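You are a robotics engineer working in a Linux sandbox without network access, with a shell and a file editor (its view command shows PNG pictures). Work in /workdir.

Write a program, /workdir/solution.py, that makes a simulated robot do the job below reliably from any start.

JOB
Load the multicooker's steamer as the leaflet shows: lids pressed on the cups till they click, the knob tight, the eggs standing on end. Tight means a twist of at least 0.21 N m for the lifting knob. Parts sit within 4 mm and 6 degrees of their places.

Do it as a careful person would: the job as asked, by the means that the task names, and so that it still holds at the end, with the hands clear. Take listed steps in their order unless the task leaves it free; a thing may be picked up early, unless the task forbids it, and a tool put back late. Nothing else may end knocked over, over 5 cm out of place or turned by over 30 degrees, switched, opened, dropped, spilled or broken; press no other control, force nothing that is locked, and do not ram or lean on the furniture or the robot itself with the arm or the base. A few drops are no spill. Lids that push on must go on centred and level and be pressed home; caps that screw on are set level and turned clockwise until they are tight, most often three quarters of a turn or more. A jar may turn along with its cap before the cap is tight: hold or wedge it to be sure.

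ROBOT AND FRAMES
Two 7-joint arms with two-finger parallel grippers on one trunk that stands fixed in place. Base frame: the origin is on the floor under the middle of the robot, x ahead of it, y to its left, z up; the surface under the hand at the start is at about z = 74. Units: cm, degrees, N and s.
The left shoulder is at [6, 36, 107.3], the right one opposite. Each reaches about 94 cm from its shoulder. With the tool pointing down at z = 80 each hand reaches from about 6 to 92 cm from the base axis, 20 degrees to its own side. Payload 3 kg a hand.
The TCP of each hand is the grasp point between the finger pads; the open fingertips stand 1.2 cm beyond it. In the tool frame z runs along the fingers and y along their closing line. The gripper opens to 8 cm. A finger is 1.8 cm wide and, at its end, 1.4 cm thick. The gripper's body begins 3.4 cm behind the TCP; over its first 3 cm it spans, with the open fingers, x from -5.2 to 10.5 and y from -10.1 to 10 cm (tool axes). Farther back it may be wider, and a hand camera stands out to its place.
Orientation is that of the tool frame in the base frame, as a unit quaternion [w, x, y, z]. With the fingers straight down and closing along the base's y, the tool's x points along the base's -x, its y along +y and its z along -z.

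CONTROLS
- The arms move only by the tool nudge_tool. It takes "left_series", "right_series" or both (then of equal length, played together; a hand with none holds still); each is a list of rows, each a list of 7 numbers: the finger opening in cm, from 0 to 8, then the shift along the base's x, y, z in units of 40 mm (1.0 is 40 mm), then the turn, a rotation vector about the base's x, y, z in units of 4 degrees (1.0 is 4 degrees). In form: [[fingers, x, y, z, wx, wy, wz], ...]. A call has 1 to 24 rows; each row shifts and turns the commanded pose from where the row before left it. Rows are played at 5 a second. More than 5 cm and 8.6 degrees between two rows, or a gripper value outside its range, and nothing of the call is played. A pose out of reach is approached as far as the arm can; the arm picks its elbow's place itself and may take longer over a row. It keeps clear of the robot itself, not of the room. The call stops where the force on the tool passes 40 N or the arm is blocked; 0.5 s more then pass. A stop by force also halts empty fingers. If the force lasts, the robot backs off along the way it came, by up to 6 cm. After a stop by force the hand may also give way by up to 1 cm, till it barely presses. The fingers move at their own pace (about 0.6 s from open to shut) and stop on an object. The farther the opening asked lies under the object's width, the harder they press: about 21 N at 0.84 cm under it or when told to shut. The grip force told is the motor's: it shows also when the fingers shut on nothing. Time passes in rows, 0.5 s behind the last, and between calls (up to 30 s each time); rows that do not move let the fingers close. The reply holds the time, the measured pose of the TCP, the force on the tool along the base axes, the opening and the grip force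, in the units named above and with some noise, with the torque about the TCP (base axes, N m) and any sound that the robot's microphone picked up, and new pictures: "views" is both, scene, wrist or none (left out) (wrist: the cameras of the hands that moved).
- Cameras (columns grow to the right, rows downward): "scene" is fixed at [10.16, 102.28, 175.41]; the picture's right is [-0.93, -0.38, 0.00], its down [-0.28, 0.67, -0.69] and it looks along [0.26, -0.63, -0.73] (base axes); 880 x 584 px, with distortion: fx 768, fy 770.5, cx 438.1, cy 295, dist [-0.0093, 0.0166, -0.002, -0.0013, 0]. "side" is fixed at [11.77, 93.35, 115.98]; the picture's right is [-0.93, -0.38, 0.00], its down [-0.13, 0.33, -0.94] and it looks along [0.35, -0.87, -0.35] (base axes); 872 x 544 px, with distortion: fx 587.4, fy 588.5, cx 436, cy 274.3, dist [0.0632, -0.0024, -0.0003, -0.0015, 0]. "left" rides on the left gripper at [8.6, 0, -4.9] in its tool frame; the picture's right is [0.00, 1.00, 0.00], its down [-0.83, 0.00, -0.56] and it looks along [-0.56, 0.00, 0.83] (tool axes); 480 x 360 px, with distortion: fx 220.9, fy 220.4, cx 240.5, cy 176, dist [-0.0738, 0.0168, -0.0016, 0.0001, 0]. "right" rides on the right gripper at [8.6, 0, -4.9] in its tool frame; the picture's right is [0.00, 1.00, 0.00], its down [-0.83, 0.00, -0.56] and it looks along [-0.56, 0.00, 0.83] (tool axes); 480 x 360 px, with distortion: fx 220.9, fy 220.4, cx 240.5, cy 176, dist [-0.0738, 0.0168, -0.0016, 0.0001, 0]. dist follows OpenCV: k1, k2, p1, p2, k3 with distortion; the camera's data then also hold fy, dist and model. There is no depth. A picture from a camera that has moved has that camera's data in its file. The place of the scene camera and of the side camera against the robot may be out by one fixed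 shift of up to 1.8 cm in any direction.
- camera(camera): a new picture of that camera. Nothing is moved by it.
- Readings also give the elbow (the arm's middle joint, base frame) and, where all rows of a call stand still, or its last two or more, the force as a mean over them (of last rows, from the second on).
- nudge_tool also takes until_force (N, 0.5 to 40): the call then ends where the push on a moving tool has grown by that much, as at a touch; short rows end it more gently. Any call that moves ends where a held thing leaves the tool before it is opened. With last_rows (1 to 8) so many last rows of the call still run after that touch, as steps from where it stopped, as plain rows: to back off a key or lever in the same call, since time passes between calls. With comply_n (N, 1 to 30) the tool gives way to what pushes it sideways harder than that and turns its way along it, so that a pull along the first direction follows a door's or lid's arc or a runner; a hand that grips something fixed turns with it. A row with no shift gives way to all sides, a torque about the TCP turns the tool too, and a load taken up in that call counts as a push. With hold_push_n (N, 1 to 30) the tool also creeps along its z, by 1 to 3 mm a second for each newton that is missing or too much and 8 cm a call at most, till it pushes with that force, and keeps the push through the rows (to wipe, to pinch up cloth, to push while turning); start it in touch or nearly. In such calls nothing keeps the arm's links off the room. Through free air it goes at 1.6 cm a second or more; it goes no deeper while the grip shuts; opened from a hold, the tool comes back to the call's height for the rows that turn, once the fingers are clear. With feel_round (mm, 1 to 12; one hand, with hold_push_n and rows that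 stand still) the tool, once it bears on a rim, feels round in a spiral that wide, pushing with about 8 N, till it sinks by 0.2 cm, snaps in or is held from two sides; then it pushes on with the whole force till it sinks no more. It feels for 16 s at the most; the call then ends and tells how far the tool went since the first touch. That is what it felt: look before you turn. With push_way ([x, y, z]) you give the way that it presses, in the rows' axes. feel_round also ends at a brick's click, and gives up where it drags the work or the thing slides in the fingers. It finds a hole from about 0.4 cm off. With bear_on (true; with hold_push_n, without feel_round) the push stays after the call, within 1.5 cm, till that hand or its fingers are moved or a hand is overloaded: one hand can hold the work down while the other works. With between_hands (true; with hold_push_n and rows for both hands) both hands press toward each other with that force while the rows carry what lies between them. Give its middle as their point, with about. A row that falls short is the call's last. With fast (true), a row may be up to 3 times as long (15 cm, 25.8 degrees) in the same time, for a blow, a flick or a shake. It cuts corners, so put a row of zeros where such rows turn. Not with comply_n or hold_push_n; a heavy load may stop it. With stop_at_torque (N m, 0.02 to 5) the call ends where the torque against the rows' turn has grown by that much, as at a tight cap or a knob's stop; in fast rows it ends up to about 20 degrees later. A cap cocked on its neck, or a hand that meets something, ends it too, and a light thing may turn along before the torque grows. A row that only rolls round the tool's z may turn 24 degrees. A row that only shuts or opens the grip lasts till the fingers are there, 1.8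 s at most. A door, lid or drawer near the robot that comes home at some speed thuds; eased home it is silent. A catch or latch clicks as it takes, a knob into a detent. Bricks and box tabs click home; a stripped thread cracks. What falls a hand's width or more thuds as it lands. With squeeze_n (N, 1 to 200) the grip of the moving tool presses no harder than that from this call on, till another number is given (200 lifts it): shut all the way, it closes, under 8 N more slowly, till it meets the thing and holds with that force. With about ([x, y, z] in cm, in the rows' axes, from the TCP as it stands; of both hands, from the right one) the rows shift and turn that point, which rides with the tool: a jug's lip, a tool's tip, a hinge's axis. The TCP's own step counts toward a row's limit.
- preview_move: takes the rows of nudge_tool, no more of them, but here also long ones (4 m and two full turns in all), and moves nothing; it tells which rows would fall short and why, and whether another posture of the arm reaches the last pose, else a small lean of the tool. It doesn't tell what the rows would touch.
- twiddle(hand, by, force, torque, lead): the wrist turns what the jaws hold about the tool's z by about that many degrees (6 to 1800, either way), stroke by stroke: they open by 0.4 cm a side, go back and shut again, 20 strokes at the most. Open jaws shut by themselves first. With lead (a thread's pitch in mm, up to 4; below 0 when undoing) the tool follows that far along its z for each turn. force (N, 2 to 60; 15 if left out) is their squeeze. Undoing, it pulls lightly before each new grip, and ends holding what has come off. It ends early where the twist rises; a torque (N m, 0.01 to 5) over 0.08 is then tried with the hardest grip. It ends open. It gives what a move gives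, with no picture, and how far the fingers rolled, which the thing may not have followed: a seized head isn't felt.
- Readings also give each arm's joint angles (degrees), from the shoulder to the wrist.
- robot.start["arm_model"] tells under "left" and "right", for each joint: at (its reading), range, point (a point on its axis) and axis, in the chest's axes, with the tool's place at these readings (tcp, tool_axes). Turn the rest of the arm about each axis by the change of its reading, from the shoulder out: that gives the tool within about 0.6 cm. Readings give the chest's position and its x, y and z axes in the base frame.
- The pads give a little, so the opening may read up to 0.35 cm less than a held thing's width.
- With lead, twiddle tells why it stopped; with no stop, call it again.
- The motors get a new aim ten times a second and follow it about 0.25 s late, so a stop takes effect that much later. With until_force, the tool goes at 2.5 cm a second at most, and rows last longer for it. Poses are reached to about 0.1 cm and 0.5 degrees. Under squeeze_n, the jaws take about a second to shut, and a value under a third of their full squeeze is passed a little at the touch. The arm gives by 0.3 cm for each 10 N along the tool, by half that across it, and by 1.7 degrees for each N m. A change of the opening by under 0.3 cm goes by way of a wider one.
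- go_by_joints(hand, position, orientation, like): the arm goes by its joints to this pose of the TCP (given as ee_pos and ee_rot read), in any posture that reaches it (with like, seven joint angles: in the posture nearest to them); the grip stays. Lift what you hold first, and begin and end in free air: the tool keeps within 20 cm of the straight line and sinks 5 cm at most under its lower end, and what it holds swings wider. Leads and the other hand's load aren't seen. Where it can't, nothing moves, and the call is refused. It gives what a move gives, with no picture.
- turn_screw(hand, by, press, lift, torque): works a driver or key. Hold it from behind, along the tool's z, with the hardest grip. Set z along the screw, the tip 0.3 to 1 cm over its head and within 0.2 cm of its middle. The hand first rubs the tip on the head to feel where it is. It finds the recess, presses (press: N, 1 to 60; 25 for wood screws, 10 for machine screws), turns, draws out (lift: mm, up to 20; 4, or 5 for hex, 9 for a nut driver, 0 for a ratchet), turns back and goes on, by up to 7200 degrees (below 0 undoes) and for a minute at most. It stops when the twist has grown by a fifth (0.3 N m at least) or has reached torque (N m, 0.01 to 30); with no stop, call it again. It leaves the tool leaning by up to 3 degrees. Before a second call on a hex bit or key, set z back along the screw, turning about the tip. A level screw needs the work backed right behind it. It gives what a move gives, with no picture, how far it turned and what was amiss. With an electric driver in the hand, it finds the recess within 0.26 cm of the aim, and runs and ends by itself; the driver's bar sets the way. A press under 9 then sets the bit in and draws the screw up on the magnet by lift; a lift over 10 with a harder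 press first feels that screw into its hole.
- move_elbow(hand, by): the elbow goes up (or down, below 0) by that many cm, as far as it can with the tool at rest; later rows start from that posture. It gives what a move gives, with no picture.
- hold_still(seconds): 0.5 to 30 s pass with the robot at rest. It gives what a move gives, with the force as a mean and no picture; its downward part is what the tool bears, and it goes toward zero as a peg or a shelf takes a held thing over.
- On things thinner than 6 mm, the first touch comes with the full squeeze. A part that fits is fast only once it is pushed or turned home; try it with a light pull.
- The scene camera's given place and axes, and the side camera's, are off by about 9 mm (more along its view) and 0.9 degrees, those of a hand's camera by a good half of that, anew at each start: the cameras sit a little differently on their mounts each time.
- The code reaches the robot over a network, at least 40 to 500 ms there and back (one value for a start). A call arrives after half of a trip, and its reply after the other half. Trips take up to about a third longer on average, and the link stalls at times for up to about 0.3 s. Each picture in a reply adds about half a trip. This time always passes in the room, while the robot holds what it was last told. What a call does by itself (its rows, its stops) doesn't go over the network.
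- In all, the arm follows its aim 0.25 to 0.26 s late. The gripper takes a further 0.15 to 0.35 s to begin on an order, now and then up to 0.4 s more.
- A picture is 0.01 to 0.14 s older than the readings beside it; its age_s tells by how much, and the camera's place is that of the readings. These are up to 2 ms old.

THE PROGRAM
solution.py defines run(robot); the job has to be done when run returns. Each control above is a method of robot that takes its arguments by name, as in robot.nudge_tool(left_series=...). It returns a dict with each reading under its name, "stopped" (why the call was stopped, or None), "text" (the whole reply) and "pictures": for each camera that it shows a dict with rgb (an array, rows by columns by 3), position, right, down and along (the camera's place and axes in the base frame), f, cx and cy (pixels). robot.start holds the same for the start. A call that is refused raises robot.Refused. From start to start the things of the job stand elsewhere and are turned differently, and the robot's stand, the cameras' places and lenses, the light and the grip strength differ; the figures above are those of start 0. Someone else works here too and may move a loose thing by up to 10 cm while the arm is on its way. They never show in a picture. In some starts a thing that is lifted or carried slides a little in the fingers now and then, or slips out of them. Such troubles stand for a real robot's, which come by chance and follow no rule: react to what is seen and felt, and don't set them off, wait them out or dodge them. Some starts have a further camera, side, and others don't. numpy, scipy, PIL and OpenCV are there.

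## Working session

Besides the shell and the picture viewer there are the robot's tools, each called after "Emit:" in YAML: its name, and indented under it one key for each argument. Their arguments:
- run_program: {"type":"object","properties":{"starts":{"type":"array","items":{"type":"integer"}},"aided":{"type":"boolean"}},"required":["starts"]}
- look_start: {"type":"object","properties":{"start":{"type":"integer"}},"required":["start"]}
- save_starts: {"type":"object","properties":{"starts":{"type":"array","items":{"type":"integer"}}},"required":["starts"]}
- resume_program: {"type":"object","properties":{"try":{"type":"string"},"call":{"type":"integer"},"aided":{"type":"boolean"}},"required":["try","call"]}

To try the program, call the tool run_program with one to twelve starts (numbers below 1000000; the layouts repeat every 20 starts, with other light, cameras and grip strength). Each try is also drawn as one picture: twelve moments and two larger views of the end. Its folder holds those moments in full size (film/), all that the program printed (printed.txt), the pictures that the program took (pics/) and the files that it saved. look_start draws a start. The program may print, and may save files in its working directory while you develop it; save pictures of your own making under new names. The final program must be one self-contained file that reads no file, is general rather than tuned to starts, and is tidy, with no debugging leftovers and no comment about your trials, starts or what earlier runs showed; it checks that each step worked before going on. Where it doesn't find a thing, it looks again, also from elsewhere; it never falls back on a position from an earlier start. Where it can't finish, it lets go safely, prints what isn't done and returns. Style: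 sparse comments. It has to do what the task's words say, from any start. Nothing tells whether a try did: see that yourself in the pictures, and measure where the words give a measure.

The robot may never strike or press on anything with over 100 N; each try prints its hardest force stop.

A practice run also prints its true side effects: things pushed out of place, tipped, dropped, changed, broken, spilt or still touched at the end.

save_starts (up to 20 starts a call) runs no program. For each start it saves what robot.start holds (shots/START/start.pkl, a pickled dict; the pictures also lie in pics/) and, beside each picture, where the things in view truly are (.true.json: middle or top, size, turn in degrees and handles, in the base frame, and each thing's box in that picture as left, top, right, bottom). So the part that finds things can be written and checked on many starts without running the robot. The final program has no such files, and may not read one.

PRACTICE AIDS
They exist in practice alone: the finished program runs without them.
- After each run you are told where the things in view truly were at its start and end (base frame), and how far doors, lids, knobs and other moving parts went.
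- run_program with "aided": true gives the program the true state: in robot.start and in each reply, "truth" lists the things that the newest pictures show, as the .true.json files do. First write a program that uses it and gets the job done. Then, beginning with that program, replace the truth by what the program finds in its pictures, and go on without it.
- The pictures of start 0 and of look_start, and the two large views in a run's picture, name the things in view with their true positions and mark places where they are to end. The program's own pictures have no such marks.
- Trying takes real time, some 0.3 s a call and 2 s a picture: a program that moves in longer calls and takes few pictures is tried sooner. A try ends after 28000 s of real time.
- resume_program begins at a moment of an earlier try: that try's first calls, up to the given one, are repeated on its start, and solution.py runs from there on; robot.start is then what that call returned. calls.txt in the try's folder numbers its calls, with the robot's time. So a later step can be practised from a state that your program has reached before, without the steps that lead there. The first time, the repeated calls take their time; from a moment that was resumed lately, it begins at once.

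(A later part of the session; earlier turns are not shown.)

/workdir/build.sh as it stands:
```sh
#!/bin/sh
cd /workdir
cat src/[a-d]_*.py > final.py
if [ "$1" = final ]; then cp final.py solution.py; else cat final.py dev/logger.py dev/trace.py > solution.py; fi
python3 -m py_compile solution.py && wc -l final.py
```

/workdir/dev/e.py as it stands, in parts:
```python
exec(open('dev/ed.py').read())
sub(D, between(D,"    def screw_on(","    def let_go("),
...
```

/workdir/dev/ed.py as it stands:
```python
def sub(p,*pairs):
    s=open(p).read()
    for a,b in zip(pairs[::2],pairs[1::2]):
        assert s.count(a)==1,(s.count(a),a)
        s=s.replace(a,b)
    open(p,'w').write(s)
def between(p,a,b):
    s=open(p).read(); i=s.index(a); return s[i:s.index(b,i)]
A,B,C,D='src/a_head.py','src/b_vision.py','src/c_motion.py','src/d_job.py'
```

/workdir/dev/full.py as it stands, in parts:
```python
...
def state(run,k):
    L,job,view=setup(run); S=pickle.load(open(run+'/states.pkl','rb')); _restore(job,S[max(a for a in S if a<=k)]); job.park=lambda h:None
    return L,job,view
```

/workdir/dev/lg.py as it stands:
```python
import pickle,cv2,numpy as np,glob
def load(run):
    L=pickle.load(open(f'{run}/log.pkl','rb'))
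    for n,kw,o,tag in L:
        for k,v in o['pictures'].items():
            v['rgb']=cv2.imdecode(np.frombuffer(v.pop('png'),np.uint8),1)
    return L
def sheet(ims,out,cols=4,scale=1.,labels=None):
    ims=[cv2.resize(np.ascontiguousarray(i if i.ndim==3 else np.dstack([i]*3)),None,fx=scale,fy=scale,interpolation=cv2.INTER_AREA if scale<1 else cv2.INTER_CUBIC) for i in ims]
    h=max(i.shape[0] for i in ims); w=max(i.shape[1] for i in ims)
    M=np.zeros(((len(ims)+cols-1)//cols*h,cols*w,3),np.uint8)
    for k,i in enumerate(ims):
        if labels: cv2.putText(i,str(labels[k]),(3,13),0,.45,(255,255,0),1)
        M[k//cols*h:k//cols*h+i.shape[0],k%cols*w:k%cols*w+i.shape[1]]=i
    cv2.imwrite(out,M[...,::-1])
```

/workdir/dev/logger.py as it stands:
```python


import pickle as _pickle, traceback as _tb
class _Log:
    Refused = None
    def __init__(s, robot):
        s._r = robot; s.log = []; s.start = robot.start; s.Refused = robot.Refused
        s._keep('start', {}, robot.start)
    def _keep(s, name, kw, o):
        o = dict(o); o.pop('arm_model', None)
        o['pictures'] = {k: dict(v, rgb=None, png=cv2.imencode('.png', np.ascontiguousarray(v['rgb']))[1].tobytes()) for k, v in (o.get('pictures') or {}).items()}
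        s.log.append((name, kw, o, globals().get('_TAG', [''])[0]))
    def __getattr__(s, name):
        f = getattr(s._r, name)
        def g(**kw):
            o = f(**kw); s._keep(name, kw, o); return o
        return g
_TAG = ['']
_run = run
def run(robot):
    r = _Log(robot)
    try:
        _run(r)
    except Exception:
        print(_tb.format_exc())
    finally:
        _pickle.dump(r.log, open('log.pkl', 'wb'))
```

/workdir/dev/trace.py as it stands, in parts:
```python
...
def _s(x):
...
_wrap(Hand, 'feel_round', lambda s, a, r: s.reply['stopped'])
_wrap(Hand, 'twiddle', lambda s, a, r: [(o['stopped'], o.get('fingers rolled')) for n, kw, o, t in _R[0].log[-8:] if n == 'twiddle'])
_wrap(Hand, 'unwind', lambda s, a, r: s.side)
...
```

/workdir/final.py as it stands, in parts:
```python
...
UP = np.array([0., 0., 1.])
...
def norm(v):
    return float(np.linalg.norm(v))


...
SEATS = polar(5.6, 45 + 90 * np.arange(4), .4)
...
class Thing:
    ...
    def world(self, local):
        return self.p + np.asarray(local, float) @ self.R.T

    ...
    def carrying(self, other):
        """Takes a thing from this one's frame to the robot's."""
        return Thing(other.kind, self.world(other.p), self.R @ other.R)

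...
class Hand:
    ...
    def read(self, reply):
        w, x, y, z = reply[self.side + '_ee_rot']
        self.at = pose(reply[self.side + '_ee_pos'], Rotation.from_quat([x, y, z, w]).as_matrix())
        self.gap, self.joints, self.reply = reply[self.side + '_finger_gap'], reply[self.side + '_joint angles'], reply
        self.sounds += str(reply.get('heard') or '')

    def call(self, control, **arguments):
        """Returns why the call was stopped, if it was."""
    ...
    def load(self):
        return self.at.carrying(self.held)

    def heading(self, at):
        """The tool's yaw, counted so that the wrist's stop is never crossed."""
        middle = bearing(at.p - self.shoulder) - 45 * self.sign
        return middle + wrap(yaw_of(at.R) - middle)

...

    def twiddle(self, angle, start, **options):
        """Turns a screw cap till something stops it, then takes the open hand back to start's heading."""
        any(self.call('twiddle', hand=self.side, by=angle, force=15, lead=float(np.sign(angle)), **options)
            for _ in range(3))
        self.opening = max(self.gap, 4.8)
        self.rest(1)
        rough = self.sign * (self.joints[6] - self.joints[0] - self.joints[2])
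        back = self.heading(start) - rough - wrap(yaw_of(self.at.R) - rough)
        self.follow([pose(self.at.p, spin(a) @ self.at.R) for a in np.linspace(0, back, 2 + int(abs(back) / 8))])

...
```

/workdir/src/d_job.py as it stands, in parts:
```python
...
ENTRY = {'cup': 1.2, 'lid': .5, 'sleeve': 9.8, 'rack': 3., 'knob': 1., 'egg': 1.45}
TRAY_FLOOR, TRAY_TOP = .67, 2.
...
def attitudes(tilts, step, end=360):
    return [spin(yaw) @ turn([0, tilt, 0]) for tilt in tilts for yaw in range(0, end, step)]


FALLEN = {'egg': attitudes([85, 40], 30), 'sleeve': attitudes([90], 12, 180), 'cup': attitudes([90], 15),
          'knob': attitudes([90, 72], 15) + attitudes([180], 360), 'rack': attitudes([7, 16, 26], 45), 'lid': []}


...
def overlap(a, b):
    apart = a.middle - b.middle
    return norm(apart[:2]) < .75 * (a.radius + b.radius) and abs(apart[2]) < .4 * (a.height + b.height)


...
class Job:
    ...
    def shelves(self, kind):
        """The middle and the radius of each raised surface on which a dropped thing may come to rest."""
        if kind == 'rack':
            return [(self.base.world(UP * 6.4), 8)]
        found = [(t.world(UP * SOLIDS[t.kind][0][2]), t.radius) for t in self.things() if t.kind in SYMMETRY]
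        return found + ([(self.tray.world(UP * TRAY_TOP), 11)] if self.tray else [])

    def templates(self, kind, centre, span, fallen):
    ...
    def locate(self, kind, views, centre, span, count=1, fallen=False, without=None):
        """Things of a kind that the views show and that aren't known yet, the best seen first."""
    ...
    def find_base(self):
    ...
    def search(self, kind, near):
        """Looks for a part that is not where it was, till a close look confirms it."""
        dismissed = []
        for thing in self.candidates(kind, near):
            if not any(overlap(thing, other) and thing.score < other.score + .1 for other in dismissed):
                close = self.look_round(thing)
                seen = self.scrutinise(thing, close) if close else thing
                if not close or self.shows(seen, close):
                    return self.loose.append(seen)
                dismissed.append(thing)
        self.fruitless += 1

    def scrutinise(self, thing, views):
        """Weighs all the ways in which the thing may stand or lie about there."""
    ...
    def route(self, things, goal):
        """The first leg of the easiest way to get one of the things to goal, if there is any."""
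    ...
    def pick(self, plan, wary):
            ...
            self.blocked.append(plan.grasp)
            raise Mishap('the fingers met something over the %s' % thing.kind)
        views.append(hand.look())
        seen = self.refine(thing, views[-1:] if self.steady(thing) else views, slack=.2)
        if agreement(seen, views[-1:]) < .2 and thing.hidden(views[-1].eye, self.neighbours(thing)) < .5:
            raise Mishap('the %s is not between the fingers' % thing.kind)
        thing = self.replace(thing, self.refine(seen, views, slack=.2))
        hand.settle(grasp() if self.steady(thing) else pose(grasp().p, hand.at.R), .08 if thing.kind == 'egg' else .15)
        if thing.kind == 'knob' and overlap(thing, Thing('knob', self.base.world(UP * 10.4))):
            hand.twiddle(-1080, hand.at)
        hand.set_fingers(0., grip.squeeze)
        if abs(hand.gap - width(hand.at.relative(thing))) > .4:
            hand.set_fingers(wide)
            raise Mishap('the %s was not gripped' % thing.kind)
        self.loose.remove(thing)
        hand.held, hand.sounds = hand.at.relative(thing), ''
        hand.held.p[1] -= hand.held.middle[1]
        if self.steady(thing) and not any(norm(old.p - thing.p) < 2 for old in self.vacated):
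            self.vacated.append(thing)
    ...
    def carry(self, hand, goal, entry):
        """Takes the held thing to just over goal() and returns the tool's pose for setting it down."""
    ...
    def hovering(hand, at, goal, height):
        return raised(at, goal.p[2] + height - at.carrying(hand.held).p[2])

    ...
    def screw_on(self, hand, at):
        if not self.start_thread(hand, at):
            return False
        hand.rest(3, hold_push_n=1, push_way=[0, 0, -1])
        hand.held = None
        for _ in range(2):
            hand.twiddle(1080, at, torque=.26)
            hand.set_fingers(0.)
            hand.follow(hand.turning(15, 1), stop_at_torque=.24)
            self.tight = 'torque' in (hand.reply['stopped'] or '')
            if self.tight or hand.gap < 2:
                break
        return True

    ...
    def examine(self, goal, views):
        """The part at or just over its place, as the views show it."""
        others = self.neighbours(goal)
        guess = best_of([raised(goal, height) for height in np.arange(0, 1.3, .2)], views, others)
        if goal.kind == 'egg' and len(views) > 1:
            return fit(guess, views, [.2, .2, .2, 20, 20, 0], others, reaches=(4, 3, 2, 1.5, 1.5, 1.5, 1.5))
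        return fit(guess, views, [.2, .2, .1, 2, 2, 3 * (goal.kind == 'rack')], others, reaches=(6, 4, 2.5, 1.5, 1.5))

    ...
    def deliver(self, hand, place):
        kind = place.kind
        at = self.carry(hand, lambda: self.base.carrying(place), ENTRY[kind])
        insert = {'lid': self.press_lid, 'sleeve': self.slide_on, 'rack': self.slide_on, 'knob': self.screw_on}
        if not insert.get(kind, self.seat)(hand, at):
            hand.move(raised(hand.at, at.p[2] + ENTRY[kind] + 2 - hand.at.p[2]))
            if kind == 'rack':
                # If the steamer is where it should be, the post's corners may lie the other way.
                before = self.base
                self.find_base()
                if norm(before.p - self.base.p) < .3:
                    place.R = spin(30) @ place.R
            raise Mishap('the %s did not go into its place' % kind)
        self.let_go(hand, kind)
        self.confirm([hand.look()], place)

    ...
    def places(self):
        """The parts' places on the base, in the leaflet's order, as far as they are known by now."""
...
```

View /workdir/view/m.png

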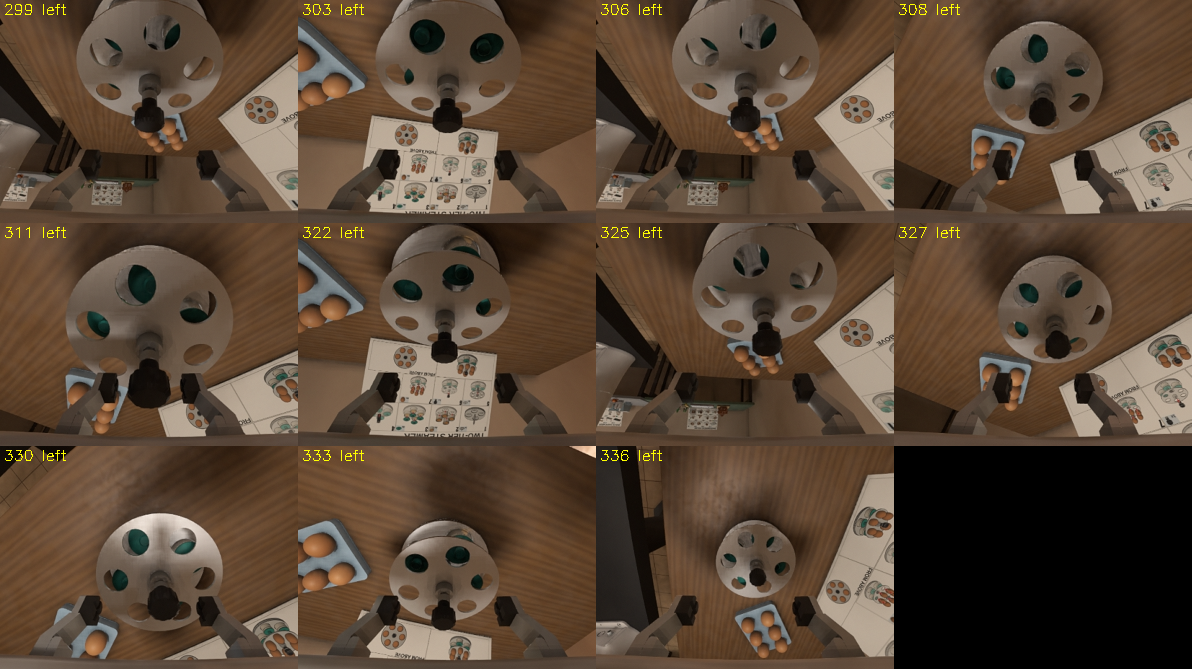

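```bash
cd /workdir; cat > dev/e1.py <<'EOF'
exec(open('dev/ed.py').read())
sub(D, """        if thing.kind == 'knob' and overlap(thing, Thing('knob', self.base.world(UP * 10.4))):
            hand.twiddle(-1080, hand.at)
""", "",
"""        kind = place.kind
        at = self.carry(hand, lambda: self.base.carrying(place), ENTRY[kind])
""", """        kind, goal = place.kind, self.base.carrying(place)
        if kind == 'knob' and norm(hand.load().p - goal.p) < .9:
            at = self.hovering(hand, hand.at, goal, 0)
        else:
            at = self.carry(hand, lambda: self.base.carrying(place), ENTRY[kind])
""",
"""        self.fruitless += 1
""", """        self.fruitless += 1
        self.find_base()
""",
"""        return found + ([(self.tray.world(UP * TRAY_TOP), 11)] if self.tray else [])
""", """        if kind in ('lid', 'sleeve'):
            found.append((self.base.world(SEATS[0] * UP + 4.2 * UP), 8.5))
        return found + ([(self.tray.world(UP * TRAY_TOP), 11)] if self.tray else [])
""",
"""'rack': attitudes([7, 16, 26], 45), 'lid': []}""", """'rack': attitudes([7, 16, 26], 45),
          'lid': attitudes([18, 36], 45)}""",
"hand.twiddle(1080, at, torque=.26)", "hand.screw(at, .26)")
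sub(D, "self.base.world(SEATS[0] * UP + 4.2 * UP)", "self.base.world(UP * 4.6)")
sub(C, between(C, "    def twiddle(", "        self.opening = max(self.gap, 4.8)"),
'''    def screw(self, start, torque):
        """Turns a screw cap up to the torque, then takes the open hand back to start's heading."""
        any(self.call('twiddle', hand=self.side, by=1080, force=15, lead=1, torque=torque) for _ in range(3))
''')
EOF
python3 dev/e1.py; sed -i "s/_wrap(Hand, 'twiddle'/_wrap(Hand, 'screw'/" dev/trace.py; ./build.sh; cat > dev/t1.py <<'EOF'
exec(open('dev/full.py').read())
L,job,view=state('runs/035_start148',250)
on=[t for t in job.loose if t.kind=='lid']; print(_s(on)); job.loose=[t for t in job.loose if t.kind!='lid'][:]
ks=[k for k in range(254,264) if L[k][2]['pictures']]; V=[view(k) for k in ks]; print(ks)
t=time.time(); F=job.locate('lid',V[:2],np.array([50.73,6.82,82.4]),16,2,fallen=True); print(_s(F),[f.middle for f in F],time.time()-t)
job.loose.append(F[0]); t=time.time()
print(_s(job.scrutinise(F[0],V)),time.time()-t)
print(_s(job.route([F[0]],job.base.carrying(job.places()[0]))), _s(job.base.carrying(job.places()[0])))
L,job,view=state('runs/035_start142',280)
for ks in ([330,333],[336],[371]):
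    ks=[k for k in range(ks[0],ks[-1]+1) if L[k][2]['pictures']]
    b=job.base; job.look_at=lambda *a,**k:[view(ks[0])]; job.find_base(); print(ks,_s(job.base),_s(job.examine(job.base.carrying(Thing('knob',UP*10.4)),[view(k) for k in ks]))); job.base=b
EOF
python3 dev/t1.py
```

```text
1697 final.py
[lid[28.82 -23.95 73.95] s0.83]
[257, 260, 263]
[lid[49.05 6.79 78.54] t0.5 s0.80] [array([49.06,  6.8 , 79.69])] 15.76993703842163
lid[49.04 6.81 78.55] t0.3 s0.79 8.242684841156006
Plan(4.1 left lid grasp<49 7 81 y-71 p-0> release<51 7 80 y-10 p0>) lid[50.68 6.69 78.05]
[330, 333] base[51.83 6.06 74.02] y117.1 s0.64 knob[51.78 6.07 85.05] t0.6 s0.62
[336] base[51.84 6.09 74.02] y117.1 s0.69 knob[51.84 6.15 85.21] t0.1 s0.66
[371] base[51.85 6.07 74.02] y117.3 s0.64 knob[51.87 6.03 85.07] t0.3 s0.60
```

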